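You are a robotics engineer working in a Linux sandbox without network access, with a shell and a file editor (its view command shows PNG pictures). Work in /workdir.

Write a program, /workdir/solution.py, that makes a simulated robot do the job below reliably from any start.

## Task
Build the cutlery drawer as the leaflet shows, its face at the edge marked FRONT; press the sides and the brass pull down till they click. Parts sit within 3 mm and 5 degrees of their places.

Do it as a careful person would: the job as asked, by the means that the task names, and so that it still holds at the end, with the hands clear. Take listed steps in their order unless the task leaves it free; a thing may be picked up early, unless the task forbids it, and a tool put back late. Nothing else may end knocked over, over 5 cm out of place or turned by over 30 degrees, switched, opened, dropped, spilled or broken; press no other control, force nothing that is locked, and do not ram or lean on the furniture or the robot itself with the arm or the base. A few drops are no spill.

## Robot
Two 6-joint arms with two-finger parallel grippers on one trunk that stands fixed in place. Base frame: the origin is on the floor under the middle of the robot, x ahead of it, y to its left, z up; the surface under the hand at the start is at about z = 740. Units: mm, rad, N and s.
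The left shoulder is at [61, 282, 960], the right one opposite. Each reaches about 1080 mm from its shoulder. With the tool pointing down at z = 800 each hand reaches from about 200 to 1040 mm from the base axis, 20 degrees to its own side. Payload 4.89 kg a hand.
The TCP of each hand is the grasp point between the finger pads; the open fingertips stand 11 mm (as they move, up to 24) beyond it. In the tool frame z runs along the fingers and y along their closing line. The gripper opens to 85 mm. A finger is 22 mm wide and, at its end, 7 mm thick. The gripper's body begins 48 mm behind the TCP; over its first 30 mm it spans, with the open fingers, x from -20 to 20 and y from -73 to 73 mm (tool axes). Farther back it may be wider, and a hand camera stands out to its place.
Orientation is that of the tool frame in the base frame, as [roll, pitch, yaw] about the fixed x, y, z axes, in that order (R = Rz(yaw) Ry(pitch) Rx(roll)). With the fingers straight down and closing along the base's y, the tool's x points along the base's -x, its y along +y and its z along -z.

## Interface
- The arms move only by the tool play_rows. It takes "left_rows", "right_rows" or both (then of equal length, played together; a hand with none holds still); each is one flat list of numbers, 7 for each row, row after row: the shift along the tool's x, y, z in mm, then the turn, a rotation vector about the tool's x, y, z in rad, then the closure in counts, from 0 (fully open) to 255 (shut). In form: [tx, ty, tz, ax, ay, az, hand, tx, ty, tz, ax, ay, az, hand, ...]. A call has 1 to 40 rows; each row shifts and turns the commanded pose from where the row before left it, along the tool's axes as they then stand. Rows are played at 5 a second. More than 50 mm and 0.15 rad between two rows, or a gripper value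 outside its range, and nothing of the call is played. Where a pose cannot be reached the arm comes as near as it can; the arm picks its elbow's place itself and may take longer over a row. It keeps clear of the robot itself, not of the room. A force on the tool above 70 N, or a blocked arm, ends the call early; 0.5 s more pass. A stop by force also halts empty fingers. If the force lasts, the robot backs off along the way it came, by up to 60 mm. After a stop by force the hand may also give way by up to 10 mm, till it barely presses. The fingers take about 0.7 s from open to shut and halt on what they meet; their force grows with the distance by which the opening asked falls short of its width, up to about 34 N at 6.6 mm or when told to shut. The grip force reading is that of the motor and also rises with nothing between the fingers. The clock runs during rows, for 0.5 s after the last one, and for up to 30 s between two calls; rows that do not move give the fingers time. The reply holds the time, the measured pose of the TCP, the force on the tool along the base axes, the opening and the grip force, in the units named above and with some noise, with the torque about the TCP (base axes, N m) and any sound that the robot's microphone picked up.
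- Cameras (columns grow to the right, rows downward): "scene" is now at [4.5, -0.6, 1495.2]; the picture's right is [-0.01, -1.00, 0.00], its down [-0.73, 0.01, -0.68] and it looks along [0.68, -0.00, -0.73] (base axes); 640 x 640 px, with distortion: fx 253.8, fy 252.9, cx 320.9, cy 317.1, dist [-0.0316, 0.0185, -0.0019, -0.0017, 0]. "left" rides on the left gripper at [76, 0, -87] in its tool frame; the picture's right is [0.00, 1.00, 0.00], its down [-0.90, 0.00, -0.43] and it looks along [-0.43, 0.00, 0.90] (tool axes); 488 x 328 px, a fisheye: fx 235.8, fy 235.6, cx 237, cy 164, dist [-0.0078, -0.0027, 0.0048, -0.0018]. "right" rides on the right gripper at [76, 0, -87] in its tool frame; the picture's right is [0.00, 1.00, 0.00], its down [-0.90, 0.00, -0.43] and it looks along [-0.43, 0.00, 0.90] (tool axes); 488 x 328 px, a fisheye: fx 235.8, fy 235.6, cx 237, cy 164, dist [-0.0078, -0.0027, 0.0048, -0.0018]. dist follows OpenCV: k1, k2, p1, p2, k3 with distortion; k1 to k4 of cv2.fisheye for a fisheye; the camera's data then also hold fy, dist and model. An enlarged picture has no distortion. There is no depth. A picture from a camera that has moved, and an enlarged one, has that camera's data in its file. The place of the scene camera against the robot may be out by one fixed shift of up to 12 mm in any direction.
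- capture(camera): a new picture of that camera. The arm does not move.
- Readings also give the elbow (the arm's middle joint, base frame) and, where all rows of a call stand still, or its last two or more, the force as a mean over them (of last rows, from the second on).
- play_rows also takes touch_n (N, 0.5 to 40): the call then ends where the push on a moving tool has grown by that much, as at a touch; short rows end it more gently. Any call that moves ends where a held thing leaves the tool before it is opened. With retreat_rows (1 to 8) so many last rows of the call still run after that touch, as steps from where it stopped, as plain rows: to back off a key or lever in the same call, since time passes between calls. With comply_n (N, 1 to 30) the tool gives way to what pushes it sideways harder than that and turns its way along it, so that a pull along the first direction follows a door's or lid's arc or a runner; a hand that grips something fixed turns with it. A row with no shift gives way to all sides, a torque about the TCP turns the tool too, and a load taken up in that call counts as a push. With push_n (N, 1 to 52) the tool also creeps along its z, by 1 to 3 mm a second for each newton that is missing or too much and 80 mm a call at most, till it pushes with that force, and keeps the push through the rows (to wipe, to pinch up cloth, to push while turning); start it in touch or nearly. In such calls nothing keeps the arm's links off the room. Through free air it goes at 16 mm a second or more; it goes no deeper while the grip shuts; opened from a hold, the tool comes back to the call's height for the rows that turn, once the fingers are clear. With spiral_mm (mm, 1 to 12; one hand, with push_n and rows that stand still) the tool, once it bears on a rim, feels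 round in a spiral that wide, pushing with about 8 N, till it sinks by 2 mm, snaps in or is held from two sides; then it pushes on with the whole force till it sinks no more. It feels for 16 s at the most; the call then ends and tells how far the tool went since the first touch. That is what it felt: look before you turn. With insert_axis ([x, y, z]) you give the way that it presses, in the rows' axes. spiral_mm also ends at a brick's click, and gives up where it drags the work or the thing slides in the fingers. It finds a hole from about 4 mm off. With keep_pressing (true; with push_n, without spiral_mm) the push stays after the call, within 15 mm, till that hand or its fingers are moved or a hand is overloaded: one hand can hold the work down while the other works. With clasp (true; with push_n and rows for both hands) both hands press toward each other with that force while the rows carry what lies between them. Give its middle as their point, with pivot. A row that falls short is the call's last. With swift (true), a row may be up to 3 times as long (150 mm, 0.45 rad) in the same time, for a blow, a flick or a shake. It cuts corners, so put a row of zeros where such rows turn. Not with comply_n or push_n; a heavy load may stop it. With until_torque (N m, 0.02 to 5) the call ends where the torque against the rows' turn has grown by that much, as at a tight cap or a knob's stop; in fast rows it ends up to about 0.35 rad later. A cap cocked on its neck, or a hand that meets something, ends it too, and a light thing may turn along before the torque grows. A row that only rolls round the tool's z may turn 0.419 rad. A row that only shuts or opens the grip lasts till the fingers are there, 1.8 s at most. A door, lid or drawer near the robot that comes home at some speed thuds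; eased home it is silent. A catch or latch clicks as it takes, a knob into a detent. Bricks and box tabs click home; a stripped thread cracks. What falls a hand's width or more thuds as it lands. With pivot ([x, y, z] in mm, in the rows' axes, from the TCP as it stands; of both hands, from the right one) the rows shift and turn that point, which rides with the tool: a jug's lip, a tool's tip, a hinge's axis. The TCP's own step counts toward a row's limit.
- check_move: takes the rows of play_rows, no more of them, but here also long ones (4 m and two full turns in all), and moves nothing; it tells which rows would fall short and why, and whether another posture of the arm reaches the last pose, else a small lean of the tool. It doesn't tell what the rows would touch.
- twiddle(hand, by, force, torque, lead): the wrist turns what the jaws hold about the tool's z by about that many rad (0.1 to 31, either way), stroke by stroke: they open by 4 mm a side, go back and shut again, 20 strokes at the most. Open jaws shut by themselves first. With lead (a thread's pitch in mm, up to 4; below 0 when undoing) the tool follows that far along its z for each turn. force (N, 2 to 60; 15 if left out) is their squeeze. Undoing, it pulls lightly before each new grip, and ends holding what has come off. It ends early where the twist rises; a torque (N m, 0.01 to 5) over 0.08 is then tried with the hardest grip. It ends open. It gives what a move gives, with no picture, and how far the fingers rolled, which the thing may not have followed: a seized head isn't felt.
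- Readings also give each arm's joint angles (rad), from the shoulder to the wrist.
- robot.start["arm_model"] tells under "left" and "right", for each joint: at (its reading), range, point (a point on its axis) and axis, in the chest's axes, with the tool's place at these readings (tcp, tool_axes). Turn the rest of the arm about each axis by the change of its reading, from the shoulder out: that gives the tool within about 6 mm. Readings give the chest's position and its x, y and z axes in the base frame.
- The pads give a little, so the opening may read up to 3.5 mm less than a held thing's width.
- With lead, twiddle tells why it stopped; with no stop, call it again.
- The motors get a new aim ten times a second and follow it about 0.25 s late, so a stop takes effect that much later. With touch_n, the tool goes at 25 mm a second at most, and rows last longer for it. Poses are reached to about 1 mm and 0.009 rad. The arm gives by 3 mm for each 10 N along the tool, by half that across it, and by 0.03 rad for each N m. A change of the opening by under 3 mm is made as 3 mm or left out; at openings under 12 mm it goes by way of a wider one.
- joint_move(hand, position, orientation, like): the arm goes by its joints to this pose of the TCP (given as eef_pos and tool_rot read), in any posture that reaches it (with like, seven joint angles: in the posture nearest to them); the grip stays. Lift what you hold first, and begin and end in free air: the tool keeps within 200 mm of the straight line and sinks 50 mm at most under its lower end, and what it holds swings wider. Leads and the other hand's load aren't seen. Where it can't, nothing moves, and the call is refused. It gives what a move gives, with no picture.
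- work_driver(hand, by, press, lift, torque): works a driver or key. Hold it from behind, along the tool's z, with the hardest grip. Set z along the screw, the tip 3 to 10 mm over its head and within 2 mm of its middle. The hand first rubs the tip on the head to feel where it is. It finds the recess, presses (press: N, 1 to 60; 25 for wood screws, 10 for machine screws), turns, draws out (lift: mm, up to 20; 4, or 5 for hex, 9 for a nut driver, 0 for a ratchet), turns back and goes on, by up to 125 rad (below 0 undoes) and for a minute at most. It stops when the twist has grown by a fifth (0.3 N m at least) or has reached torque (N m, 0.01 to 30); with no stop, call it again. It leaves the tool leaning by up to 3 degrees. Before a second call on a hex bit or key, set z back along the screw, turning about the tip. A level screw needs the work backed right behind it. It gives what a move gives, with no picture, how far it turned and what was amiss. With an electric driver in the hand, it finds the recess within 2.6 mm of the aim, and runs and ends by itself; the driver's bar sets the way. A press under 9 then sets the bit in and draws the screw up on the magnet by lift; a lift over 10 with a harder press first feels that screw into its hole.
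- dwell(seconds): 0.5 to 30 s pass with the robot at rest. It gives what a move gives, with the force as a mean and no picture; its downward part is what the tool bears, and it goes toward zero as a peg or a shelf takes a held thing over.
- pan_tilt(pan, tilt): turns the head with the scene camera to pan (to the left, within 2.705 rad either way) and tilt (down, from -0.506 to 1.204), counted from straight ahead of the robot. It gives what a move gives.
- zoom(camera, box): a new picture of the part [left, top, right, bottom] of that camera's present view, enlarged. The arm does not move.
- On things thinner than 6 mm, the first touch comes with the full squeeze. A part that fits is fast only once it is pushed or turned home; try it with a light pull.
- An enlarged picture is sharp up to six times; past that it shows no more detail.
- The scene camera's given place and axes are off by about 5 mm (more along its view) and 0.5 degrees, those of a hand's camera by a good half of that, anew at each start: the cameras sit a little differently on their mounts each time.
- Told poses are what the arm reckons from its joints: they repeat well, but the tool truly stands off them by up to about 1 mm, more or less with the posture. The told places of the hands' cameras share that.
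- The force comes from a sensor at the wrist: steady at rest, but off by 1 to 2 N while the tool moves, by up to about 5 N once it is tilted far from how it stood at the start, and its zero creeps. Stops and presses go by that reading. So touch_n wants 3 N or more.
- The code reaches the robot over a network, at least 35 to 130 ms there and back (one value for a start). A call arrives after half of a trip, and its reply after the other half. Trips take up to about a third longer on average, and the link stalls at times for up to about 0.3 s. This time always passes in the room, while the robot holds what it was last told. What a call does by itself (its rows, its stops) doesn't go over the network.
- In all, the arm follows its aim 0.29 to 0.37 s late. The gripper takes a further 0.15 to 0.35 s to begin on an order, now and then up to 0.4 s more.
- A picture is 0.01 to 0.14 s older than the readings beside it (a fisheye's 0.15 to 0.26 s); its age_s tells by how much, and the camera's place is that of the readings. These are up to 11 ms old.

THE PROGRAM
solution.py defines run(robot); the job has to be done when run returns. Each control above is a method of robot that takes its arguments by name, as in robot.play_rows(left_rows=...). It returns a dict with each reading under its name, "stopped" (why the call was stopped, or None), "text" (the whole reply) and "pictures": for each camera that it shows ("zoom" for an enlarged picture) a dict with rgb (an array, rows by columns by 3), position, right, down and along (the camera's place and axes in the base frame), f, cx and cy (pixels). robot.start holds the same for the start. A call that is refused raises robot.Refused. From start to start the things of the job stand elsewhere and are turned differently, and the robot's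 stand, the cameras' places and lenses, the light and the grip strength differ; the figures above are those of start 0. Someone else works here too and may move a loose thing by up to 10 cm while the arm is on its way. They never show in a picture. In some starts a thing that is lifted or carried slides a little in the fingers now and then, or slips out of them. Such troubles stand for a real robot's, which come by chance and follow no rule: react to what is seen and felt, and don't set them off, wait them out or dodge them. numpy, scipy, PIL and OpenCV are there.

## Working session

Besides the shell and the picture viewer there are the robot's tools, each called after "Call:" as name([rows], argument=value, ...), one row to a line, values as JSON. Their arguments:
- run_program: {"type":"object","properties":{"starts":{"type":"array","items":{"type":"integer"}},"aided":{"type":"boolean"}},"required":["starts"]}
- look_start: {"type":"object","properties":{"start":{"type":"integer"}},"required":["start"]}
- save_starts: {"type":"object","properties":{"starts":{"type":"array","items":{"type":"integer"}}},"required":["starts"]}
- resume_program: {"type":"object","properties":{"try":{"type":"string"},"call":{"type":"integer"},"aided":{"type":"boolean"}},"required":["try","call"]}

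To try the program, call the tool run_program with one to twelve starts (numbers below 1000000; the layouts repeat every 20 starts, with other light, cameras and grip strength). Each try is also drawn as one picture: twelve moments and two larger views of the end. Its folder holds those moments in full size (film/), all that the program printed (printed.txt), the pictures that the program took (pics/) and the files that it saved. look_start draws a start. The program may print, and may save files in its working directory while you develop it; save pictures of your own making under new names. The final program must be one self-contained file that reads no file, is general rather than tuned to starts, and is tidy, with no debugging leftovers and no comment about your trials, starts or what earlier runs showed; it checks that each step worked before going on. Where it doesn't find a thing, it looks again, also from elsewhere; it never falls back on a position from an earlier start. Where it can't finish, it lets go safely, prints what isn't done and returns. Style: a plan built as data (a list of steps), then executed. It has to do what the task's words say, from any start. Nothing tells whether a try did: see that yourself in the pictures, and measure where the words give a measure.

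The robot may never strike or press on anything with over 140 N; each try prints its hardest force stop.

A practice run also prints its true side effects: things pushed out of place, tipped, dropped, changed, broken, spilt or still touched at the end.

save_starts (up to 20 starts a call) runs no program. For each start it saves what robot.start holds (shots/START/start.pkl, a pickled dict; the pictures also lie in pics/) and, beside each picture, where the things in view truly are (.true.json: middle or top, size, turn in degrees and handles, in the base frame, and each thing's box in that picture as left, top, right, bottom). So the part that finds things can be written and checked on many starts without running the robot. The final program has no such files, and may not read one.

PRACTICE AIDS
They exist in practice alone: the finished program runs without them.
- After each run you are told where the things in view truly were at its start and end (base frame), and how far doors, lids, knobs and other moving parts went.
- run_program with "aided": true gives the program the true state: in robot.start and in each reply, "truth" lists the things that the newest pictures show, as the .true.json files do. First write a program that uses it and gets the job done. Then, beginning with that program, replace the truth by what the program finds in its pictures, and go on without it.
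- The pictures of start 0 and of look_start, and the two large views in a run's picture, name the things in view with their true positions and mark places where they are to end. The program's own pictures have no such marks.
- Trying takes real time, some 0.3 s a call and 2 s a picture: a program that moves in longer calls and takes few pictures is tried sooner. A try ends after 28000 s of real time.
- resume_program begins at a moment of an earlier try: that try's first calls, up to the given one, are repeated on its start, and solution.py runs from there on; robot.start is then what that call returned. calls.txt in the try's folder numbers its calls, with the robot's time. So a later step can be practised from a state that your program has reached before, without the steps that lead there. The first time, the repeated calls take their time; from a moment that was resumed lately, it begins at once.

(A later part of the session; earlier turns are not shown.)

```bash
cd /workdir && wc -l src/* && cat src/00_head.py src/10_geometry.py src/20_shapes.py
```

```text
    22 src/00_head.py
   169 src/10_geometry.py
   137 src/20_shapes.py
   244 src/30_pictures.py
   176 src/40_search.py
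   226 src/50_arm.py
   149 src/60_world.py
   406 src/70_planning.py
   102 src/75_cell.py
   358 src/80_survey.py
   269 src/85_skills.py
    32 src/90_plan.py
   169 src/95_run.py
  2459 total
"""Build the cutlery drawer of the leaflet with two arms.

The parts are found by fitting their edges to the cameras' pictures.  Every grasp and every
way is planned against box models of the parts and of the gripper.  Lengths are in mm, angles
in rad, and a pose is a 4 x 4 matrix in the robot's base frame.
"""
import copy
import itertools
from dataclasses import dataclass, replace
from functools import cached_property, lru_cache

import cv2
import numpy as np
from scipy.spatial.transform import Rotation

HANDS = ("left", "right")


class Setback(Exception):
    """Something did not go as planned; the step may be tried again."""


# ---------------------------------------------------------------------------------------------
# Poses and boxes
# ---------------------------------------------------------------------------------------------

X, Y, Z = np.eye(3)


def unit(v):
    return v / np.maximum(np.linalg.norm(v, axis=-1, keepdims=True), 1e-9)


def make_pose(place=(0, 0, 0), turn=(0, 0, 0)):
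    """The pose with this origin and this rotation vector."""
    pose = np.eye(4)
    pose[:3, :3] = cv2.Rodrigues(np.array(turn, float))[0]
    pose[:3, 3] = place
    return pose


def shift(x=0.0, y=0.0, z=0.0):
    pose = np.eye(4)
    pose[:3, 3] = x, y, z
    return pose


def spin(axis, angle):
    return make_pose(turn=np.asarray(axis) * angle)


def inverse(pose):
    out = np.eye(4)
    out[:3, :3] = pose[:3, :3].T
    out[:3, 3] = -pose[:3, :3].T @ pose[:3, 3]
    return out


def carry(pose, points):
    """Points of a pose's own frame, in the frame that the pose is given in."""
    return np.asarray(points) @ pose[:3, :3].T + pose[:3, 3]


def rotation_vector(pose):
    return Rotation.from_matrix(pose[:3, :3]).as_rotvec()


def difference(pose, reference):
    """Shift and turn that lead from the reference to the pose, in the reference's axes."""
    step = inverse(reference) @ pose
    return np.r_[step[:3, 3], rotation_vector(step)]


def heading(pose):
    return np.arctan2(pose[1, 0], pose[0, 0])


def wrap(angle):
    return (angle + np.pi) % (2 * np.pi) - np.pi


def moved_to(pose, place):
    out = pose.copy()
    out[:3, 3] = place
    return out


def level(pose):
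    """The pose without its tilt."""
    return shift(*pose[:3, 3]) @ spin(Z, heading(pose))


def within(region, points):
    """Which points lie over the rectangle, given by its least and its greatest x and y."""
    return np.all((points[..., :2] > region[0]) & (points[..., :2] < region[1]), -1)


class Boxes:
    """A set of oriented boxes."""

    CORNERS = np.array(list(itertools.product((-1.0, 1.0), repeat=3)))

    def __init__(self, centres=(), axes=(), halves=()):
        self.centres = np.reshape(centres, (-1, 3))
        self.axes = np.reshape(axes, (-1, 3, 3))
        self.halves = np.reshape(halves, (-1, 3))

    @classmethod
    def spans(cls, *spans):
        """Boxes given as (x0, x1, y0, y1, z0, z1)."""
        ends = np.array(spans, float).reshape(-1, 3, 2)
        return cls(ends.mean(2), np.tile(np.eye(3), (len(ends), 1, 1)), np.ptp(ends, axis=2) / 2)

    @classmethod
    def bars(cls, starts, ends, widths, depths, side=X):
        """Boxes that run from the starts to the ends; their depth lies toward the side."""
        starts, ends = np.array(starts, float), np.array(ends, float)
        along = unit(ends - starts)
        across = unit(np.cross(along, side))
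        halves = np.broadcast_arrays(np.linalg.norm(ends - starts, axis=1), widths, depths)
        return cls((starts + ends) / 2, np.stack([along, across, np.cross(along, across)], 2),
                   np.transpose(halves) / 2)

    def __len__(self):
        return len(self.centres)

    def __add__(self, other):
        return Boxes(np.r_[self.centres, other.centres], np.r_[self.axes, other.axes],
                     np.r_[self.halves, other.halves])

    def __getitem__(self, which):
        return Boxes(self.centres[which], self.axes[which], self.halves[which])

    def at(self, pose):
        return Boxes(carry(pose, self.centres), pose[:3, :3] @ self.axes, self.halves)

    def grown(self, margin):
        return Boxes(self.centres, self.axes, np.maximum(self.halves + margin, 0.01))

    def corners(self):
        local = self.CORNERS * self.halves[:, None]
        return self.centres[:, None] + local @ self.axes.transpose(0, 2, 1)

    def extents(self):
        """Half sizes along the axes of the frame."""
        return (np.abs(self.axes) @ self.halves[..., None])[..., 0]

    def lowest(self):
        return (self.centres - self.extents())[:, 2].min()

    def gap(self, other, enough=40.0):
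        """A lower bound on the distance to the other boxes; negative where they overlap."""
        apart = (np.abs(self.centres[:, None] - other.centres)
                 - self.extents()[:, None] - other.extents()).max(2)
        i, j = np.nonzero(apart < enough)
        if not len(i):
            return enough
        a, b = self.axes[i].transpose(0, 2, 1), other.axes[j].transpose(0, 2, 1)
        crossed = unit(np.cross(a[:, :, None], b[:, None]).reshape(-1, 9, 3))
        lines = np.concatenate([a, b, crossed], 1)
        gaps = (np.abs(lines @ (self.centres[i] - other.centres[j])[..., None])
                - np.abs(lines @ self.axes[i]) @ self.halves[i][..., None]
                - np.abs(lines @ other.axes[j]) @ other.halves[j][..., None])[..., 0]
        gaps[np.linalg.norm(lines, axis=2) < 0.5] = -np.inf
        return min(gaps.max(1).min(), enough)

    def contain(self, points):
        """Which of the points lie inside a box."""
        local = ((points[:, None] - self.centres)[:, :, None] @ self.axes)[:, :, 0]
        return (np.abs(local) < self.halves).all(2).any(1)

    def depths(self, eye, rays):
        """How far each ray, a unit vector from the eye, goes till it meets a box."""
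        depths = np.full(len(rays), np.inf)
        offsets = self.centres - eye
        misses = (offsets ** 2).sum(1) - np.maximum(rays @ offsets.T, 0) ** 2
        i, j = np.nonzero(misses < (self.halves ** 2).sum(1))
        start = -(offsets[:, None] @ self.axes)[:, 0][j]
        ways = (rays[i, None] @ self.axes[j])[:, 0]
        ways[np.abs(ways) < 1e-9] = 1e-9
        first, second = (-self.halves[j] - start) / ways, (self.halves[j] - start) / ways
        enters, leaves = np.minimum(first, second).max(1), np.maximum(first, second).min(1)
        met = (enters < leaves) & (enters > 0)
        np.minimum.at(depths, i[met], enters[met])
        return depths

    def hide(self, eye, points):
        """Which of the points the boxes hide from the eye."""
        return self.depths(eye, unit(points - eye)) < np.linalg.norm(points - eye, axis=1)


# ---------------------------------------------------------------------------------------------
# The parts.  Each has x along its length, y across it and z up, about its middle.
# ---------------------------------------------------------------------------------------------

HALF_TURN = {"x": spin(X, np.pi), "y": spin(Y, np.pi), "z": spin(Z, np.pi)}


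@dataclass
class Edges:
    """Points on a shape's edges.  The normals of the two faces that meet there are as long as
    these faces are wide.  Details are the edges that tell the shape from its likes."""
    points: np.ndarray
    tangents: np.ndarray
    normals: np.ndarray
    details: np.ndarray

    def __getitem__(self, which):
        return Edges(*(values[which] for values in vars(self).values()))

    def __add__(self, other):
        return Edges(*map(np.concatenate, zip(vars(self).values(), vars(other).values())))

    def at(self, pose):
        turn = pose[:3, :3].T
        return Edges(carry(pose, self.points), self.tangents @ turn, self.normals @ turn,
                     self.details)


def convex_edges(solid, cuts, spacing):
    """The outer edges of what is left of the solid boxes once the cuts are taken away."""
    boxes = solid + cuts
    points, axes, owners = [], [], []
    for owner, (centre, half) in enumerate(zip(boxes.centres, boxes.halves)):
        for axis, signs in itertools.product(range(3), itertools.product((-1, 1), repeat=2)):
            count = max(int(2 * half[axis] / spacing), 2 * int(half[axis] > 1.2))
            for along in (np.arange(count) + 0.5) / max(count, 1) * 2 - 1:
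                points.append(centre + half * np.roll([along, *signs], axis))
                axes.append(np.roll(np.eye(3), -axis, 0))
                owners.append(owner)
    points, axes, owners = np.array(points), np.array(axes), np.array(owners)
    sides = np.array(list(itertools.product((-1.0, 1.0), repeat=2)))
    probes = [points + 0.1 * side @ axes[:, 1:] for side in sides]
    filled = np.array([solid.contain(probe) & ~cuts.contain(probe) for probe in probes]).T
    widths = np.maximum(2 * axes[:, [2, 1]] @ boxes.halves[owners][..., None], 4)
    normals = -sides[filled.argmax(1)][:, :, None] * axes[:, 1:] * widths
    return Edges(points, axes[:, 0], normals, owners > 0)[filled.sum(1) == 1]


def hole_rim(centre, radius):
    angles = np.linspace(0, 2 * np.pi, 12, endpoint=False)
    outward = np.c_[np.cos(angles), np.sin(angles), 0 * angles]
    return Edges(centre + radius * outward, np.cross(Z, outward),
                 np.tile(2 * radius * Z, (12, 2, 1)), np.ones(12, bool))


class Shape:
    """A kind of part: its colour, its solid boxes, the boxes to hold it by, its edges, the half
    turns that leave it alike and, if it clicks home, the places on its top to press on."""

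    def __init__(self, colour, size, solid=None, cuts=(), alike="", spacing=4.0, catches=()):
        self.colour, self.half, self.catches = colour, np.array(size) / 2, catches
        self.hull = self.holds = Boxes(np.zeros(3), np.eye(3), self.half)
        self.boxes = self.hull if solid is None else Boxes.spans(*solid)
        self.edges = convex_edges(self.boxes, Boxes.spans(*cuts), spacing)
        self.symmetries = [np.eye(4)] + [HALF_TURN[axis] for axis in alike]


def grooves(size, side, places, width, depth):
    _, y, z = np.array(size) / 2
    return [(x - width / 2, x + width / 2, side * y, side * (y - depth), -z, z) for x in places]


def board(colour, size, front_grooves=(), back_grooves=(), alike="y"):
    """A board whose corners are tapered to lead it into its grooves."""
    cuts = grooves(size, -1, front_grooves, 8.6, 4) + grooves(size, 1, back_grooves, 8.6, 4)
    shape = Shape(colour, size, cuts=cuts, alike=alike, spacing=3.0)
    points = shape.edges.points
    inside = shape.half - np.abs(points)
    near_end, near_top = np.clip(1 - inside[:, 0] / 10, 0, 1), np.clip(1 - inside[:, 2] / 8, 0, 1)
    points[:, 0] -= np.sign(points[:, 0]) * 2.0 * near_end * near_top
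    points[:, 1] *= 1 - 1.4 / shape.half[1] * near_end * near_top
    return shape


def side_shape(inner_face):
    size = (270, 14, 68)
    dowels = [(x - 3.5, x + 3.5, -3.5, 3.5, -43, -34) for x in (-100, 100)]
    return Shape("pine", size, [(-135, 135, -7, 7, -34, 34), *dowels],
                 grooves(size, inner_face, (-123, 58, 123), 12.6, 5), spacing=3.0,
                 catches=((0, 0), (-100, 0), (100, 0)))


def bottom_shape():
    shape = Shape("pine", (260, 270, 12), alike="z")
    for x, y in itertools.product((-123, 123), (-100, 100)):
        shape.edges += hole_rim((x, y, 6), 4.3)
    return shape


def face_shape():
    hooks = [(side * 95, side * 115, *span) for side in (-1, 1)
             for span in ((9.5, 32.5, 29.5, 31.5), (29, 32.5, 9.5, 29.5))]
    return Shape("white", (290, 19, 95), [(-145, 145, -9.5, 9.5, -47.5, 47.5), *hooks],
                 [(-26, 26, -9.5, 9.5, 44.5, 47.5)], spacing=3.0)


def till_shape():
    walls = [(-114, 114, side * 23, side * 28, -7, 11) for side in (-1, 1)]
    walls += [(x - 3, x + 3, -23, 23, -7, 11) for x in (-111, 0, 111)]
    shape = Shape("pine", (228, 56, 22), [(-114, 114, -28, 28, -11, -7), *walls], alike="z")
    shape.holds = shape.hull + shape.boxes[[1, 2, 4]]
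    return shape


def pull_shape():
    legs = [(-25, 25, y - 1.5, y + 1.5, -8, 5) for y in (-19.5, -3, 19.5)]
    return Shape("brass", (50, 42, 16), [(-25, 25, -21, 21, 5, 8), *legs],
                 [(-25, 25, -4.6, -3.6, 7.6, 8)], spacing=2.0, catches=((0, 9), (0, 7)))


LONG_SLOTS, SHORT_SLOTS = (-58, 0, 58), (-38.7, 38.7)
SHAPES = {
    "bottom": bottom_shape(),
    "left side": side_shape(-1),
    "right side": side_shape(1),
    "inner front": board("pine", (241.4, 12, 68), back_grooves=LONG_SLOTS),
    "back": board("pine", (241.4, 12, 68), front_grooves=SHORT_SLOTS),
    "cross divider": board("walnut", (241.4, 12, 45), LONG_SLOTS, SHORT_SLOTS),
    "long divider": board("walnut", (176.4, 8, 45), alike="xyz"),
    "short divider": board("walnut", (60.4, 8, 45), alike="xyz"),
    "face": face_shape(),
    "pull": pull_shape(),
    "till": till_shape(),
    "leaflet": Shape("white", (430, 4, 305), spacing=8.0),
}
```

```bash
cd /workdir && cat src/30_pictures.py
```

```text
# ---------------------------------------------------------------------------------------------
# Pictures, and the fit of shapes to them
# ---------------------------------------------------------------------------------------------

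TABLE = 740.0
TINTS = {"table": ((-0.2, 0.17), (-0.04, 0.04), (-0.7, 0.4)),
         "pine": ((0.3, 1.25), (0.035, 0.17), (-1.2, 1.2)),
         "walnut": ((0.58, 1.5), (-0.11, 0.035), (-1.9, 0.35)),
         "brass": ((0.9, 2.2), (0.17, 0.6), (-1.6, 0.7)),
         "white": ((0.06, 0.6), (-0.06, 0.06), (0.16, 1.4))}


class Estimate:
    """A pose that is being measured: a prior, and a shift and turn about a pivot's axes whose
    expected sizes are the spread."""

    def __init__(self, prior, spread, pivot=None):
        self.prior, self.spread = prior, np.array(spread, float)
        self.pivot = shift(*prior[:3, 3]) if pivot is None else pivot
        self.change, self.pose = np.zeros(6), prior

    def adjust(self, step):
        self.change = self.change + step
        change = make_pose(self.change[:3], self.change[3:])
        self.pose = self.pivot @ change @ inverse(self.pivot) @ self.prior


class Picture:
    """A picture with its camera, whose told pose the mount corrects, and the arms' boxes."""

    def __init__(self, data, mount, arms):
        self.rgb, self.mount, self.arms = data["rgb"], mount, arms
        self.told = np.eye(4)
        self.told[:3] = np.column_stack([data[k] for k in ("right", "down", "along", "position")])
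        self.focal = np.array([data["f"], data.get("fy", data["f"])])
        self.centre = np.array([data["cx"], data["cy"]]) - 0.5
        self.fisheye = data["dist"] if data.get("model") == "fisheye" else None
        self.size = np.array(self.rgb.shape[1::-1])

    @property
    def pose(self):
        return self.told @ self.mount.pose

    @property
    def eye(self):
        return self.pose[:3, 3]

    def project(self, points):
        local = carry(inverse(self.pose), points)
        if self.fisheye is None:
            return self.centre + self.focal * local[..., :2] / np.maximum(local[..., 2:], 1.0)
        radius = np.hypot(local[..., :1], local[..., 1:2]) + 1e-9
        angle = np.arctan2(radius, local[..., 2:])
        bent = angle * np.polyval([*self.fisheye[::-1], 1], np.minimum(angle, 1.3) ** 2)
        return self.centre + self.focal * local[..., :2] * bent / radius

    def rays(self, pixels):
        flat = (pixels - self.centre) / self.focal
        depth = np.ones(flat.shape[:-1] + (1,))
        if self.fisheye is not None:
            angle = np.linalg.norm(flat, axis=-1, keepdims=True) + 1e-9
            depth = angle / np.tan(angle)
        return unit(np.concatenate([flat, depth], -1)) @ self.pose[:3, :3].T

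    def shows(self, pixels, margin=4):
        u, v = pixels[..., 0], pixels[..., 1]
        width, height = self.size - 1 - margin
        inside = (u > margin) & (u < width) & (v > margin) & (v < height)
        if self.fisheye is None:
            return inside
        return inside & (np.hypot(u - self.centre[0], v - self.centre[1]) < self.focal[0] - margin)

    def scale(self, points):
        """Pixels for each mm at these points."""
        local = carry(inverse(self.pose), points)
        distance = local[..., 2] if self.fisheye is None else np.linalg.norm(local, axis=-1)
        return self.focal[0] / np.maximum(distance, 20.0)

    @staticmethod
    def sample(image, pixels):
        """The image at rows of pixels."""
        return cv2.remap(image, pixels.astype(np.float32), None, cv2.INTER_LINEAR,
                         borderMode=cv2.BORDER_REPLICATE)

    @cached_property
    def smooth(self):
        return cv2.GaussianBlur(self.rgb.astype(np.float32), (0, 0), 0.8)

    @cached_property
    def slopes(self):
        """The structure tensor (xx, xy, yy) of the colours, and the brightness."""
        dx, dy = (cv2.Sobel(self.smooth, -1, *order, scale=1 / 8) for order in ((1, 0), (0, 1)))
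        return np.dstack([(dx * dx).mean(2), (dx * dy).mean(2), (dy * dy).mean(2),
                          self.smooth.mean(2)])

    @cached_property
    def grain(self):
        """The contrast that mere noise has in this picture."""
        xx, _, yy, brightness = cv2.split(self.slopes[::3, ::3])
        return np.percentile((np.sqrt(xx + yy) / (brightness + 40))[brightness > 50], 40)

    @cached_property
    def colours(self):
        """A mask for each colour.  The cameras' white balance varies, so a pixel's warmth,
        greenness and lightness are counted from those of the blue table."""
        red, green, blue = cv2.split(np.log(self.smooth + 6))
        tints = cv2.merge([red - blue, green - (red + blue) / 2, (red + green + blue) / 3])
        spots = np.mgrid[450:1100:10, -650:650:10, TABLE:TABLE + 1].reshape(3, -1).T
        spots = spots[self.shows(self.project(spots))]
        pixels = self.project(spots[~self.arms.hide(self.eye, spots)])
        seen = tints[tuple(pixels.astype(int).T[::-1])]
        seen = seen[seen[:, 2] > 3.9] if np.any(seen[:, 2] > 3.9) else tints.reshape(-1, 3)
        table = np.median(seen[seen[:, 0] < np.percentile(seen[:, 0], 15) + 0.12], 0)
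        return {colour: cv2.inRange(tints, *(np.array(bounds).T + table)) > 0
                for colour, bounds in TINTS.items()}

    @cached_property
    def ridges(self):
        """The pixels on thin edges, the direction across each, and for each of eight directions
        the distance from every pixel to the nearest edge that runs so."""
        xx, xy, yy, brightness = np.moveaxis(cv2.GaussianBlur(self.slopes, (0, 0), 0.7), 2, 0)
        contrast = np.sqrt(np.hypot(xx - yy, 2 * xy)) / (brightness + 40)
        angle = np.arctan2(2 * xy, xx - yy) / 2
        across = np.dstack([np.cos(angle), np.sin(angle)])
        pixels = np.dstack(np.meshgrid(*map(np.arange, self.size)))
        on_edge = contrast > 0.008 + 1.6 * self.grain
        for side in (-1, 1):
            on_edge &= contrast >= self.sample(contrast, pixels + side * across)
        near = [np.abs(wrap(2 * angle - k * np.pi / 4)) < 0.75 for k in range(8)]
        distances = [cv2.distanceTransform(np.uint8(~(on_edge & n)), cv2.DIST_L2, 3) for n in near]
        return pixels[on_edge], across[on_edge], np.array(distances)

    def depths(self, boxes):
        """For every pixel, how far away the nearest of the boxes or the arms is."""
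        pixels = np.dstack(np.meshgrid(*(np.arange(2, n + 2, 4) for n in self.size)))
        depths = (boxes + self.arms).depths(self.eye, self.rays(pixels).reshape(-1, 3))
        depths = np.float32(np.minimum(depths, 1e4)).reshape(pixels.shape[:2])
        return cv2.erode(depths, np.ones((3, 3), np.uint8)).repeat(4, 0).repeat(4, 1)

    def on_level(self, pixels, heights):
        """The points at these heights that the pixels show."""
        rays = self.rays(pixels)
        return self.eye + rays * (heights - self.eye[2]) / np.minimum(rays[..., 2:], -0.05)

    def visible(self, edges, blockers):
        """The edge points that this picture should show."""
        toward = unit(self.eye - edges.points)
        widths = (edges.normals @ toward[..., None]).max((1, 2)) * self.scale(edges.points)
        end_on = np.abs((edges.tangents * toward).sum(1)) > 0.97
        edges = edges[(widths > 2.5) & ~end_on & self.shows(self.project(edges.points))]
        nearer = edges.points + 1.5 * unit(self.eye - edges.points)
        return edges[~(blockers + self.arms).hide(self.eye, nearer)]

    def match(self, edges, reach):
        """Look across each edge point, as far as the reach, for the picture's own edge.

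        Gives the direction across, how far along it that edge lies in pixels, and how clear
        it is, from 0 to 1."""
        pixels = self.project(edges.points)
        along = unit(self.project(edges.points + edges.tangents) - pixels)
        across = np.c_[-along[:, 1], along[:, 0]]
        limit = np.clip(reach * self.scale(edges.points), 1.5, 40)[:, None]
        steps = np.arange(-np.ceil(limit.max()) - 1, np.ceil(limit.max()) + 2)
        line = pixels[:, None] + steps[:, None] * across[:, None]
        xx, xy, yy, brightness = np.moveaxis(
            sum(self.sample(self.slopes, line + k * along[:, None]) for k in (-1, 0, 1)) / 3, 2, 0)
        nx, ny = across[:, :1], across[:, 1:]
        crossing = xx * nx * nx + 2 * xy * nx * ny + yy * ny * ny
        strength = np.sqrt(np.maximum(crossing - 2 * (xx + yy - crossing), 0))
        before, here, after = strength[:, :-2], strength[:, 1:-1], strength[:, 2:]
        contrast = here / (brightness[:, 1:-1] + 40)
        clarity = np.clip((contrast - self.grain) / (0.008 + self.grain), 0, 1)
        clarity *= (here >= before) & (here > after) & (np.abs(steps[1:-1]) <= limit + 0.5)
        best = (clarity * contrast ** 0.5 * np.exp(-1.5 * (steps[1:-1] / limit) ** 2)).argmax(1)
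        before, here, after, clarity = (values[np.arange(len(best)), best]
                                        for values in (before, here, after, clarity))
        fraction = 0.5 * (after - before) / np.maximum(2 * here - before - after, 1e-6)
        return across, steps[1:-1][best] + np.clip(fraction, -0.5, 0.5), clarity


@dataclass
class Sighting:
    """A shape that is to be fitted to a picture, with the boxes that may hide it."""
    picture: Picture
    shape: Shape
    estimate: Estimate
    blockers: Boxes

    def visible(self):
        """The edge points to look for, in the shape's own frame."""
        pose = self.estimate.pose
        blockers = self.blockers + self.shape.boxes.grown(-1.2).at(pose)
        return self.picture.visible(self.shape.edges.at(pose), blockers).at(inverse(pose))

    def support(self):
        """The visible edge points, and how well the picture bears out each one."""
        edges = self.visible().at(self.estimate.pose)
        if not len(edges.points):
            return edges, np.zeros(0)
        _, offsets, clarity = self.picture.match(edges, 1.0)
        allowed = np.hypot(0.8, 0.45 * self.picture.scale(edges.points))
        return edges, clarity * np.exp(-0.5 * (offsets / allowed) ** 2)

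    def equations(self, edges, reach, unknowns):
        """Weighted rows and right sides of the linear system that moves edges onto edges."""
        picture = self.picture
        edges = edges.at(self.estimate.pose)
        across, offsets, clarity = picture.match(edges, reach)
        pixels, scale = picture.project(edges.points), picture.scale(edges.points)
        slope = np.column_stack([((picture.project(edges.points + 0.1 * axis) - pixels)
                                  * across).sum(1) * 10 for axis in np.eye(3)])
        rows = np.zeros((len(offsets), 6 * len(unknowns)))
        for estimate, pivot, sign in ((self.estimate, self.estimate.pivot, 1),
                                      (picture.mount, picture.told, -1)):
            if estimate in unknowns:
                local = slope @ pivot[:3, :3]
                lever = carry(inverse(pivot), edges.points) - estimate.change[:3]
                first = 6 * unknowns.index(estimate)
                rows[:, first:first + 6] = sign * np.c_[local, np.cross(lever, local)]
        tolerance = np.hypot(0.5, 0.35 * reach * scale)
        weights = np.sqrt(clarity) / (1 + (offsets / tolerance) ** 2) / np.hypot(1.0, 0.6 * scale)
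        return rows * weights[:, None], offsets * weights


def fit(sightings, unknowns, reaches=(3.0, 1.5, 0.8)):
    """Adjust the unknown estimates till the shapes' edges lie on those of the pictures.

    Returns how far each unknown's six numbers may still be off."""
    firmness = 1 / np.concatenate([estimate.spread for estimate in unknowns]) ** 2
    for reach in reaches:
        seen = [(sighting, sighting.visible()) for sighting in sightings]
        for _ in range(3):
            matrix = np.diag(firmness)
            side = -firmness * np.concatenate([estimate.change for estimate in unknowns])
            for sighting, edges in seen:
                if len(edges.points):
                    rows, offsets = sighting.equations(edges, reach, unknowns)
                    matrix += rows.T @ rows
                    side += rows.T @ offsets
            for estimate, step in zip(unknowns, np.linalg.solve(matrix, side).reshape(-1, 6)):
                estimate.adjust(step)
    return np.sqrt(np.diag(np.linalg.inv(matrix))).reshape(-1, 6)
```

```bash
cd /workdir && cat src/40_search.py src/50_arm.py src/60_world.py
```

```text
# ---------------------------------------------------------------------------------------------
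# The search for a shape whose pose is not known
# ---------------------------------------------------------------------------------------------

RESTING = (6.0, 6.0, 0.7, 0.004, 0.004, 0.06)
LEANING = (8.0, 8.0, 10.0, 0.12, 0.12, 0.08)
LOOKALIKES = {"inner front": "back", "back": "inner front",
              "left side": "right side", "right side": "left side"}


class Scan:
    """Rates many poses of a shape at once against one picture.  The rest is the shape's pose
    but for its place on the table and its turn about the upright."""

    def __init__(self, picture, depths, shape, rest):
        self.picture, self.depths, self.rest = picture, depths, rest
        self.random = np.random.default_rng(0)
        self.coloured = picture.colours[shape.colour]
        edges, up = shape.edges, rest[2, :3]
        open_above = ~shape.boxes.grown(-1.2).hide(2000 * up, edges.points + 1.5 * up)
        upper = ((unit(edges.normals) @ up).max(1) > 0.4) & open_above
        self.level_edges = edges[upper & (np.abs(edges.tangents @ up) < 0.2)].at(rest)
        self.probes = (edges[self.random.choice(np.flatnonzero(upper), 56)]
                       + edges[self.random.choice(np.flatnonzero(~upper), 32)])
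        self.weights = np.r_[np.ones(56), np.full(32, 0.6)]

    def guesses(self, region):
        """Poses that lay one of the shape's upper edges on an edge of the right colour."""
        picture = self.picture
        pixels, across, _ = picture.ridges
        columns, rows = pixels.T
        patches = cv2.erode(np.uint8(self.coloured), np.ones((3, 3), np.uint8))
        tops = picture.on_level(pixels, self.level_edges.points[:, 2].max())
        wanted = ((cv2.dilate(patches, np.ones((7, 7), np.uint8))[rows, columns] > 0)
                  & (np.linalg.norm(tops - picture.eye, axis=1) < self.depths[rows, columns])
                  & within(region, tops))
        count = min(4 * wanted.sum(), 3000)
        if count < 100:
            return np.zeros((0, 4, 4))
        chosen = self.random.choice(np.flatnonzero(wanted), count)
        edges = self.level_edges[self.random.integers(len(self.level_edges.points), size=count)]
        along = across[chosen] @ [[0, 1], [-1, 0]] * self.random.choice((-1, 1), (count, 1))
        first = picture.on_level(pixels[chosen], edges.points[:, 2:])
        ways = picture.on_level(pixels[chosen] + along, edges.points[:, 2:]) - first
        yaws = np.arctan2(*ways.T[1::-1]) - np.arctan2(*edges.tangents.T[1::-1])
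        turns = Rotation.from_rotvec(yaws[:, None] * Z).as_matrix()
        poses = np.tile(self.rest, (count, 1, 1))
        poses[:, :3, :3] = turns @ self.rest[:3, :3]
        poses[:, :2, 3] = (first - (turns @ edges.points[..., None])[..., 0])[:, :2]
        return poses[np.argsort(-self.rate(poses, 6.0, slice(0, 72, 4)))[:400]]

    def rate(self, poses, tolerance, which=slice(None)):
        """How well each pose agrees with the picture's edges and colours, from 0 to 1."""
        picture, probes, weights = self.picture, self.probes[which], self.weights[which]
        turns, places = poses[:, :3, :3].transpose(0, 2, 1), poses[:, None, :3, 3]
        eyes = ((picture.eye - places) @ poses[:, :3, :3])[:, 0]
        planes = probes.normals @ probes.points[..., None]
        facing = ((probes.normals @ eyes.T).T > planes.T).any(1)
        points = probes.points @ turns + places
        pixels = picture.project(points)
        along = picture.project(points + probes.tangents @ turns) - pixels
        inner = picture.project((probes.points - 2 * unit(probes.normals).sum(1)) @ turns + places)
        shown = picture.shows(pixels) & picture.shows(inner)
        at, inside = (tuple(np.moveaxis(np.rint(p[..., ::-1]).astype(int) * shown[..., None], 2, 0))
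                      for p in (pixels, inner))
        shown &= np.linalg.norm(points - picture.eye, axis=2) < self.depths[at]
        direction = np.rint(np.arctan2(along[..., 0], -along[..., 1]) * 8 / np.pi).astype(int) % 8
        misses = picture.ridges[2][(direction, *at)] / (1 + tolerance * picture.scale(places))
        values = np.maximum(1 - 0.7 * misses, 0.3) * (0.2 + 0.8 * self.coloured[inside])
        return (np.where(shown, values, 0.35) * facing) @ weights / (facing @ weights + 1e-6)

    def climb(self, poses, spread, tries=32):
        """Improve each pose by trying smaller and smaller random changes."""
        for size in (1.0, 0.6, 0.4, 0.2):
            changes = self.random.normal(size=(len(poses), tries, 6)) * size * np.array(spread)
            changes *= self.random.random(changes.shape) < 0.6
            changes[:, 0] = 0
            trials = np.repeat(poses, tries, 0)
            turns = Rotation.from_rotvec(changes[..., 3:].reshape(-1, 3)).as_matrix()
            trials[:, :3, :3] = turns @ trials[:, :3, :3]
            trials[:, :3, 3] += changes[..., :3].reshape(-1, 3)
            rates = self.rate(trials, 1 + 5 * size).reshape(-1, tries)
            poses = trials[np.arange(len(poses)) * tries + rates.argmax(1)]
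        return poses, rates.max(1)


def distinct(poses, rates, count, apart):
    """The best rated poses that differ from each other."""
    marks = np.concatenate([poses[:, :3, 3], 40 * poses[:, :3, :3].reshape(-1, 9)], 1)
    rates, chosen = rates.copy(), []
    while len(chosen) < count and rates.max(initial=0) > 0:
        chosen.append(rates.argmax())
        rates[np.linalg.norm(marks - marks[chosen[-1]], axis=1) < apart] = 0
    return poses[chosen]


def candidates(pictures, shape, rests, spread, known, region, count):
    """The likeliest poses of the shape in a region of the table."""
    found, ratings = [np.zeros((0, 4, 4))], [np.zeros(0)]
    for picture in pictures:
        depths = picture.depths(known)
        for rest in rests:
            scan = Scan(picture, depths, shape, rest)
            poses = scan.guesses(region)
            rates = scan.rate(poses, 5.0)
            poses = distinct(poses, rates * (rates > 0.42), 8, 12)
            if len(poses):
                poses, rates = scan.climb(poses, spread)
                found.append(poses)
                ratings.append(rates * (rates > 0.42))
    return distinct(np.concatenate(found), np.concatenate(ratings), count, 8)


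@dataclass
class Finding:
    """A fitted pose.  The score tells what share of the shape the pictures bear out, the merit
    how much that is in all, and the evidence how much its details speak for it rather than for
    a like one."""
    pose: np.ndarray
    score: float
    merit: float
    evidence: float


def judge(pictures, shape, pose, known):
    borne_out, total, evidence = 0.0, 12.0, 0.0
    for picture in pictures:
        edges, support = Sighting(picture, shape, Estimate(pose, RESTING), known).support()
        inner = picture.project(edges.points - 2 * unit(edges.normals).sum(1))
        columns, rows = np.clip(inner.astype(int), 0, picture.size - 1).T
        coloured = picture.colours[shape.colour][rows, columns]
        weights = (np.where((unit(edges.normals)[..., 2] > 0.4).any(1), 1.0, 0.35)
                   * np.minimum(picture.scale(edges.points), 1) ** 2)
        borne_out += weights @ (support * (0.5 + 0.5 * coloured))
        total += weights.sum()
        evidence += (weights * (support - 0.45))[edges.details].sum()
    return Finding(pose, borne_out / total, borne_out - 0.33 * total, evidence)


def likeliest(findings):
    """Of the findings that fit about equally well, the one that explains the most; or None."""
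    findings = list(filter(None, findings))
    least = max((finding.score for finding in findings), default=0) - 0.1
    return max((finding for finding in findings if finding.score > least),
               key=lambda finding: finding.merit, default=None)


def refine(pictures, shape, pose, spread, known, reaches=(3.0, 1.5, 0.8), mounts=()):
    estimate = Estimate(pose, spread)
    sightings = [Sighting(picture, shape, estimate, known) for picture in pictures]
    fit(sightings, [estimate, *mounts], reaches)
    return judge(pictures, shape, estimate.pose, known)


def end_for_end(pose):
    """The pose turned by half a turn about whichever of its axes stands upright."""
    return pose @ HALF_TURN["xyz"[np.abs(pose[2, :3]).argmax()]]


def identify(name, poses, pictures, spread, known, rivals):
    """The best of the poses at which the pictures show this part rather than one of its rivals."""
    shape, findings = SHAPES[name], []
    for pose in poses:
        fitted = refine(pictures, shape, pose, spread, known)
        ways = [fitted, judge(pictures, shape, end_for_end(fitted.pose), known)]
        best = max(ways, key=lambda finding: finding.evidence)
        if best is not fitted:
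            best = refine(pictures, shape, best.pose, spread, known, (1.5, 0.8))
        others = [judge(pictures, SHAPES[rival], way.pose, known).evidence
                  for rival in rivals for way in ways]
        has_room = shape.boxes.at(best.pose).gap(known) > -7
        if has_room and best.evidence >= max(others, default=-np.inf):
            findings.append(best)
    return likeliest(findings)


# ---------------------------------------------------------------------------------------------
# The arms
# ---------------------------------------------------------------------------------------------

FULL_OPENING = 85.0
POINT_DOWN = np.diag([-1.0, 1.0, -1.0, 1.0])
CAMERA_MOUNT = shift(76, 0, -87) @ spin(Y, -0.445)
TURN_LIMIT = 3.02
LINK_WIDTHS = np.array([120.0, 115.0, 95.0, 90.0, 90.0, 85.0])
JOINT_CAPS = np.array([60.0, 57.0, 47.0, 45.0, 45.0, 0.0])


def tip_reach(opening):
    """How far the fingertips stand beyond the TCP."""
    return 24.0 - 57.0 * (1 - np.sqrt(1 - ((opening / 2 - 6.5) / 57.0) ** 2))


@lru_cache(maxsize=None)
def gripper_boxes(opening):
    """The gripper with its camera, in the tool frame; the first four boxes are the fingers."""
    pad, tip = opening / 2, tip_reach(opening)
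    knuckle = 57 + 5 * opening / FULL_OPENING, -63 - 24 * opening / FULL_OPENING
    layers = [(11, pad, pad + 7.5, tip - 38, tip),
              (11, pad + 3, pad + 13, tip - 38, tip - 10),
              (14, pad, pad + 21, tip - 45, tip - 38),
              (14, pad, pad + 31.5, tip - 57, tip - 45),
              (19, 7 + pad / 4, pad + 20, -60, tip - 50),
              (20, 0, knuckle[0] + 7, -95, -56)]
    spans = [(-x, x, side * y0, side * y1, z0, z1)
             for x, y0, y1, z0, z1 in layers for side in (-1, 1)]
    couplers = Boxes.bars([(0, side * (pad + 25.5), tip - 51) for side in (-1, 1)],
                          [(0, side * knuckle[0], knuckle[1]) for side in (-1, 1)], 13, 22)
    body = Boxes.spans(*spans, (-19, 19, -36, 36, -62, -51), (-30, 30, -42, 42, -88, -64),
                       (-40, 40, -44, 44, -200, -88), (-58, -30, -18, 18, -126, -79))
    camera = Boxes.spans((-13, 13, -16, 16, -30, -1), (-48, -13, -7, 7, -24, -11))
    return body + couplers + camera.at(CAMERA_MOUNT)


def look_down(place, yaw=0.0):
    return shift(*place) @ spin(Z, yaw) @ POINT_DOWN


@dataclass
class Posture:
    """How an arm stands: its reach to spare, its last joint's angle and its links' ends."""
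    spare: float
    turn: float
    links: np.ndarray

    @property
    def feasible(self):
        return self.spare > -2 and abs(self.turn) < TURN_LIMIT

    @property
    def easy(self):
        """Whether there is room left for corrections."""
        return self.spare > 4 and abs(self.turn) < TURN_LIMIT - 0.05

    @property
    def strain(self):
        return max(0, 30 - self.spare) / 25 + 10 * max(0, abs(self.turn) - TURN_LIMIT + 0.2)

    def boxes(self, overhangs=0.0):
        """The links, each longer at both ends by its overhang."""
        more = unit(np.diff(self.links, axis=0)) * np.reshape(overhangs, (-1, 1))
        return Boxes.bars(self.links[:-1] - more, self.links[1:] + more, LINK_WIDTHS, LINK_WIDTHS,
                          X + 0.3 * Y)


class Arm:
    """One arm: its kinematics, its moves and its load, whose pose in the tool frame is the hold."""

    def __init__(self, link, side):
        self.link, self.side = link, side
        self.sign = 1.0 if side == "left" else -1.0
        model = link.readings["arm_model"][side]
        points, across = np.array(model["point"]), unit(np.array(model["axis"][1]))
        in_plane = points - np.outer((points - points[0]) @ across, across)
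        tool_z = np.array(model["tool_axes"])[2]
        wrist_axis = np.array(model["axis"][5])
        wrist = points[5] + wrist_axis * ((points[6] - points[5]) @ wrist_axis)
        self.base = np.array(link.readings["chest position"]) + points[0]
        self.upper = np.linalg.norm(in_plane[3] - in_plane[1])
        self.fore = np.linalg.norm(in_plane[4] - in_plane[3])
        self.offset = (wrist - points[0]) @ across
        self.wrist_length = abs((wrist - points[4]) @ wrist_axis)
        self.tool_length = abs((model["tcp"] - wrist) @ tool_z)
        self.aim, self.closure = self.pose, 0
        self.load, self.hold, self.grasp = None, None, None

    @property
    def pose(self):
        pose = shift(*self.link.readings[f"{self.side}_eef_pos"])
        angles = self.link.readings[f"{self.side}_tool_rot"]
        pose[:3, :3] = Rotation.from_euler("xyz", angles).as_matrix()
        return pose

    @property
    def opening(self):
        return self.link.readings[f"{self.side}_gripper_width"]

    @property
    def force(self):
        return np.array(self.link.readings[f"{self.side}_force"])

    def boxes(self, overhangs=0.0):
        gripper = gripper_boxes(round(self.opening)).at(self.pose)
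        return gripper + self.posture(self.pose).boxes(overhangs)

    def moving(self):
        """The boxes of the gripper and its load, in the tool frame."""
        gripper = gripper_boxes(round(self.opening))
        return gripper + self.load.shape.boxes.at(self.hold) if self.load else gripper

    def posture(self, pose):
        """The elbow-up posture that gives this pose."""
        wrist = pose[:3, 3] - self.tool_length * pose[:3, 2] - self.base
        radius = max(np.hypot(*wrist[:2]), 200.0)
        azimuth = np.arctan2(wrist[1], wrist[0]) - np.arcsin(self.offset / radius)
        ahead = np.array([np.cos(azimuth), np.sin(azimuth), 0.0])
        across = np.array([-ahead[1], ahead[0], 0.0])
        tool_ahead, tool_up = pose[:3, 2] @ ahead, pose[2, 2]
        bend = np.hypot(tool_ahead, tool_up)
        wrist_axis = (tool_ahead * Z - tool_up * ahead) / max(bend, 1e-6)
        end = wrist - self.wrist_length * wrist_axis - self.offset * across
        span = np.linalg.norm(end)
        spare = min(self.upper + self.fore - 4 - span, span - 260, 400 * (bend - 0.45))
        cosine = (span ** 2 + self.upper ** 2 - self.fore ** 2) / (2 * span * self.upper)
        rise = np.arctan2(end[2], end @ ahead) + np.arccos(np.clip(cosine, -1, 1))
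        elbow = self.upper * (np.cos(rise) * ahead + np.sin(rise) * Z)
        inside = self.offset * across
        links = self.base + np.array([inside, elbow + inside, elbow, end, end + inside, wrist,
                                      wrist + 140 * pose[:3, 2]])
        turn = np.arctan2(wrist_axis @ pose[:3, 1], -wrist_axis @ pose[:3, 0])
        return Posture(spare, turn, links)

    def way(self, start, goal, step=45.0, turn_step=0.13):
        """Poses on the straight way to the goal; the wrist turns round the side it has room on."""
        axis = np.cross(start[:3, 2], goal[:3, 2])
        swing = unit(axis) * np.arctan2(np.linalg.norm(axis), start[:3, 2] @ goal[:3, 2])
        twist = heading(inverse(make_pose(turn=swing) @ start) @ goal)
        by_joint = self.posture(goal).turn - self.posture(start).turn
        twist += 2 * np.pi * round((by_joint - twist) / (2 * np.pi))
        travel = goal[:3, 3] - start[:3, 3]
        count = int(max(1, np.ceil(np.linalg.norm(travel) / step),
                        np.ceil(np.hypot(twist, np.linalg.norm(swing)) / turn_step)))
        return [moved_to(make_pose(turn=swing * t) @ start @ spin(Z, twist * t),
                         start[:3, 3] + travel * t) for t in np.arange(1, count + 1) / count]

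    def rows(self, poses):
        """The rows that lead through the poses, with the aim that each one leaves."""
        rows, aims, aim = [], [], self.aim
        for pose in poses:
            step = difference(pose, aim)
            step = np.r_[step[:3].round(1), step[3:].round(4)]
            aim = aim @ make_pose(step[:3], step[3:])
            rows.append([*map(float, step), self.closure])
            aims.append(aim)
        return rows, aims

    def play(self, poses, **options):
        """Move through the poses; returns why the move was stopped, or None."""
        for first in range(0, len(poses), 40):
            rows, aims = self.rows(poses[first:first + 40])
            reply = self.link.call("play_rows", **{f"{self.side}_rows": sum(rows, [])}, **options)
            self.aim = self.pose if reply["stopped"] or "push_n" in options else aims[-1]
            if self.load:
                self.follow_load(reply["stopped"] or "")
            if reply["stopped"]:
                return reply["stopped"]
        return None

    def follow_load(self, stop):
        self.load.pose = self.pose @ self.hold
        if "left the tool" in stop or self.opening < self.grasp.width - 4.5:
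            part, self.load = self.load, None
            part.lose()
            raise Setback(f"the {part.name} slipped out of the {self.side} hand")

    def move(self, *goals, step=45.0):
        """Go through free air, on straight ways through the goals, and come to rest at the last."""
        poses = [self.aim]
        for goal in goals:
            poses += self.way(poses[-1], goal, step)
        for _ in range(3):
            stopped = self.play(poses[1:] + poses[-1:])
            if stopped:
                raise Setback(f"the {self.side} hand was stopped: {stopped}")
            astray = np.abs(difference(self.pose, goals[-1]))
            if astray[:3].max() < 1.0 and astray[3:].max() < 0.009:
                return
            self.aim = self.pose
            poses = [self.aim, *self.way(self.aim, goals[-1])]
        if astray[:3].max() > 6:
            raise Setback(f"the {self.side} hand fell short of its goal")

    def touch(self, goal, force):
        """Go slowly toward the goal; returns whether something was met on the way."""
        return self.play(self.way(self.aim, goal, 4.0), touch_n=force) is not None

    def set_opening(self, opening):
        closure = int(round(255 * (1 - np.clip(opening / FULL_OPENING, 0, 1))))
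        if closure != self.closure:
            self.closure = closure
            self.play([self.aim])


class Link:
    """The line to the robot; it keeps the newest readings, and counts the catches that hold."""

    def __init__(self, robot):
        self.robot = robot
        self.readings = dict(robot.start)
        self.latched = 0

    def call(self, control, **arguments):
        try:
            reply = getattr(self.robot, control)(**arguments)
        except self.robot.Refused as refusal:
            raise Setback(f"{control} was refused: {refusal}") from refusal
        self.readings.update(reply)
        heard = reply["text"].partition("heard:")[2].partition("\n")[0]
        self.latched += heard.count("snap") + heard.count("click") - heard.count("pop")
        return reply


# ---------------------------------------------------------------------------------------------
# What is known of the things on the table
# ---------------------------------------------------------------------------------------------

RACK_FLOOR, RACK_HEIGHT = 10.0, 22.0


def seat(name, x, y, foot=12.0, yaw=0.0):
    """A part's pose in the bottom's frame: x to the right, y away from the edge marked FRONT."""
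    return shift(x, y, foot - 6 + SHAPES[name].half[2]) @ spin(Z, yaw)


@dataclass(eq=False)
class Part:
    """A thing with its pose, None while that isn't known, and its seat once it is built in."""
    name: str
    pose: np.ndarray = None
    seat: np.ndarray = None
    last_pose: np.ndarray = None

    @property
    def shape(self):
        return SHAPES[self.name]

    def boxes(self):
        return self.shape.boxes.at(self.pose)

    def lose(self):
        self.last_pose, self.pose, self.seat = self.pose, None, None


def joined(boxes):
    return sum(boxes, Boxes())


def upright(shape, pose):
    """Of the poses that leave the shape alike, the one whose z points most upward."""
    return max((pose @ turn for turn in shape.symmetries), key=lambda alike: round(alike[2, 2], 1))


def squared(pose):
    """The pose, turned so that the axis that is nearest to the upright is truly upright."""
    axis = pose[:3, np.abs(pose[2, :3]).argmax()]
    turn = np.cross(axis * np.sign(axis[2]), Z)
    return moved_to(spin(unit(turn), np.arcsin(np.linalg.norm(turn))) @ pose, pose[:3, 3])


def nearest_alike(shape, pose, other):
    """Of the poses that leave the shape alike, the one nearest to the other."""
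    likes = (pose @ turn for turn in shape.symmetries)
    return min(likes, key=lambda alike: apart(shape, alike, other))


def apart(shape, pose, other):
    """How far the shape's corners move, at the most, from one pose to the other."""
    corners = shape.hull.corners()[0]
    return np.linalg.norm(carry(pose, corners) - carry(other, corners), axis=1).max()


def settled(shape, pose):
    """The pose, set squarely on the table or in a rack if it nearly is, and never too low."""
    square = squared(pose)
    rests = [shift(z=TABLE + floor - shape.hull.at(square).lowest()) @ square
             for floor in (0, RACK_FLOOR)]
    rest = min(rests, key=lambda rest: apart(shape, rest, pose))
    if apart(shape, rest, pose) < 5.5:
        return rest
    return shift(z=max(0, TABLE - shape.boxes.at(pose).lowest())) @ pose


def rack_slot(shape, pose):
    """The piece of rack under a part that stands in one."""
    foot = pose[2, 3] - shape.half[2] - TABLE
    if abs(pose[2, 2]) < 0.999 or abs(foot - RACK_FLOOR) > 3.5 or shape.half[1] > 10:
        return Boxes()
    length, width = min(shape.half[0] + 5, 66), shape.half[1] + 8
    slot = Boxes.spans((-length, length, -width, width, 0, RACK_HEIGHT))
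    return slot.at(shift(*pose[:2, 3], TABLE) @ spin(Z, heading(pose)))


class World:
    """The parts, the leaflet, the racks and the table's extent."""

    def __init__(self, names):
        self.bottom, self.leaflet = Part("bottom", seat=np.eye(4)), Part("leaflet")
        self.parts = [self.bottom] + [Part(name) for name in names]
        self.racks, self.drawer_doubted = Boxes(), False
        self.table = np.array([[400.0, -650.0], [1300.0, 650.0]])

    @property
    def built(self):
        return [part for part in self.parts if part.seat is not None]

    @property
    def loose(self):
        return [part for part in self.parts if part.seat is None and part.pose is not None]

    def next_part(self, name):
        """A part of this name that isn't built in yet."""
        return next(part for part in self.parts if part.name == name and part.seat is None)

    def solids(self, without=()):
        """The boxes of the parts and the leaflet."""
        boxes = joined(part.boxes() for part in self.parts
                       if part.pose is not None and part not in without)
        if self.leaflet.pose is None or self.leaflet in without:
            return boxes
        foot = self.leaflet.pose @ shift(z=-self.leaflet.shape.half[2])
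        prop = Boxes.spans((-215, 215, 80, 220, 0, 110)).at(
            shift(*foot[:3, 3]) @ spin(Z, heading(foot)))
        return boxes + self.leaflet.boxes().grown(10) + prop

    def obstacles(self, without=()):
        return self.solids(without) + self.racks

    def racked(self, part):
        slot = rack_slot(part.shape, part.pose)
        return len(slot) > 0 and slot.grown(-6).gap(self.racks) < 0

    def on_table(self, boxes, margin):
        return within(self.table + [[margin], [-margin]], boxes.corners()).all()

    def around(self, place, distance):
        """The region of the table that lies round a place."""
        return np.clip(place[:2] + [[-distance], [distance]], *self.table)

    def set_drawer(self, pose):
        for part in self.built:
            part.pose = pose @ part.seat

    def drawer(self):
        """The bottom and what is built on it, as one shape without the edges in its joints."""
        shape = copy.copy(self.bottom.shape)
        solids = [part.shape.boxes.at(part.seat) for part in self.built]
        shape.boxes, shape.edges = joined(solids), shape.edges[:0]
        for index, part in enumerate(self.built):
            edges = part.shape.edges.at(part.seat)
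            others = joined(solids[:index] + solids[index + 1:]).grown(1.5)
            shape.edges += edges[~others.contain(edges.points)]
        return shape

    def imagined(self):
        """A copy to try plans in."""
        other = copy.copy(self)
        other.parts = [copy.copy(part) for part in self.parts]
        other.bottom = other.parts[0]
        return other
```

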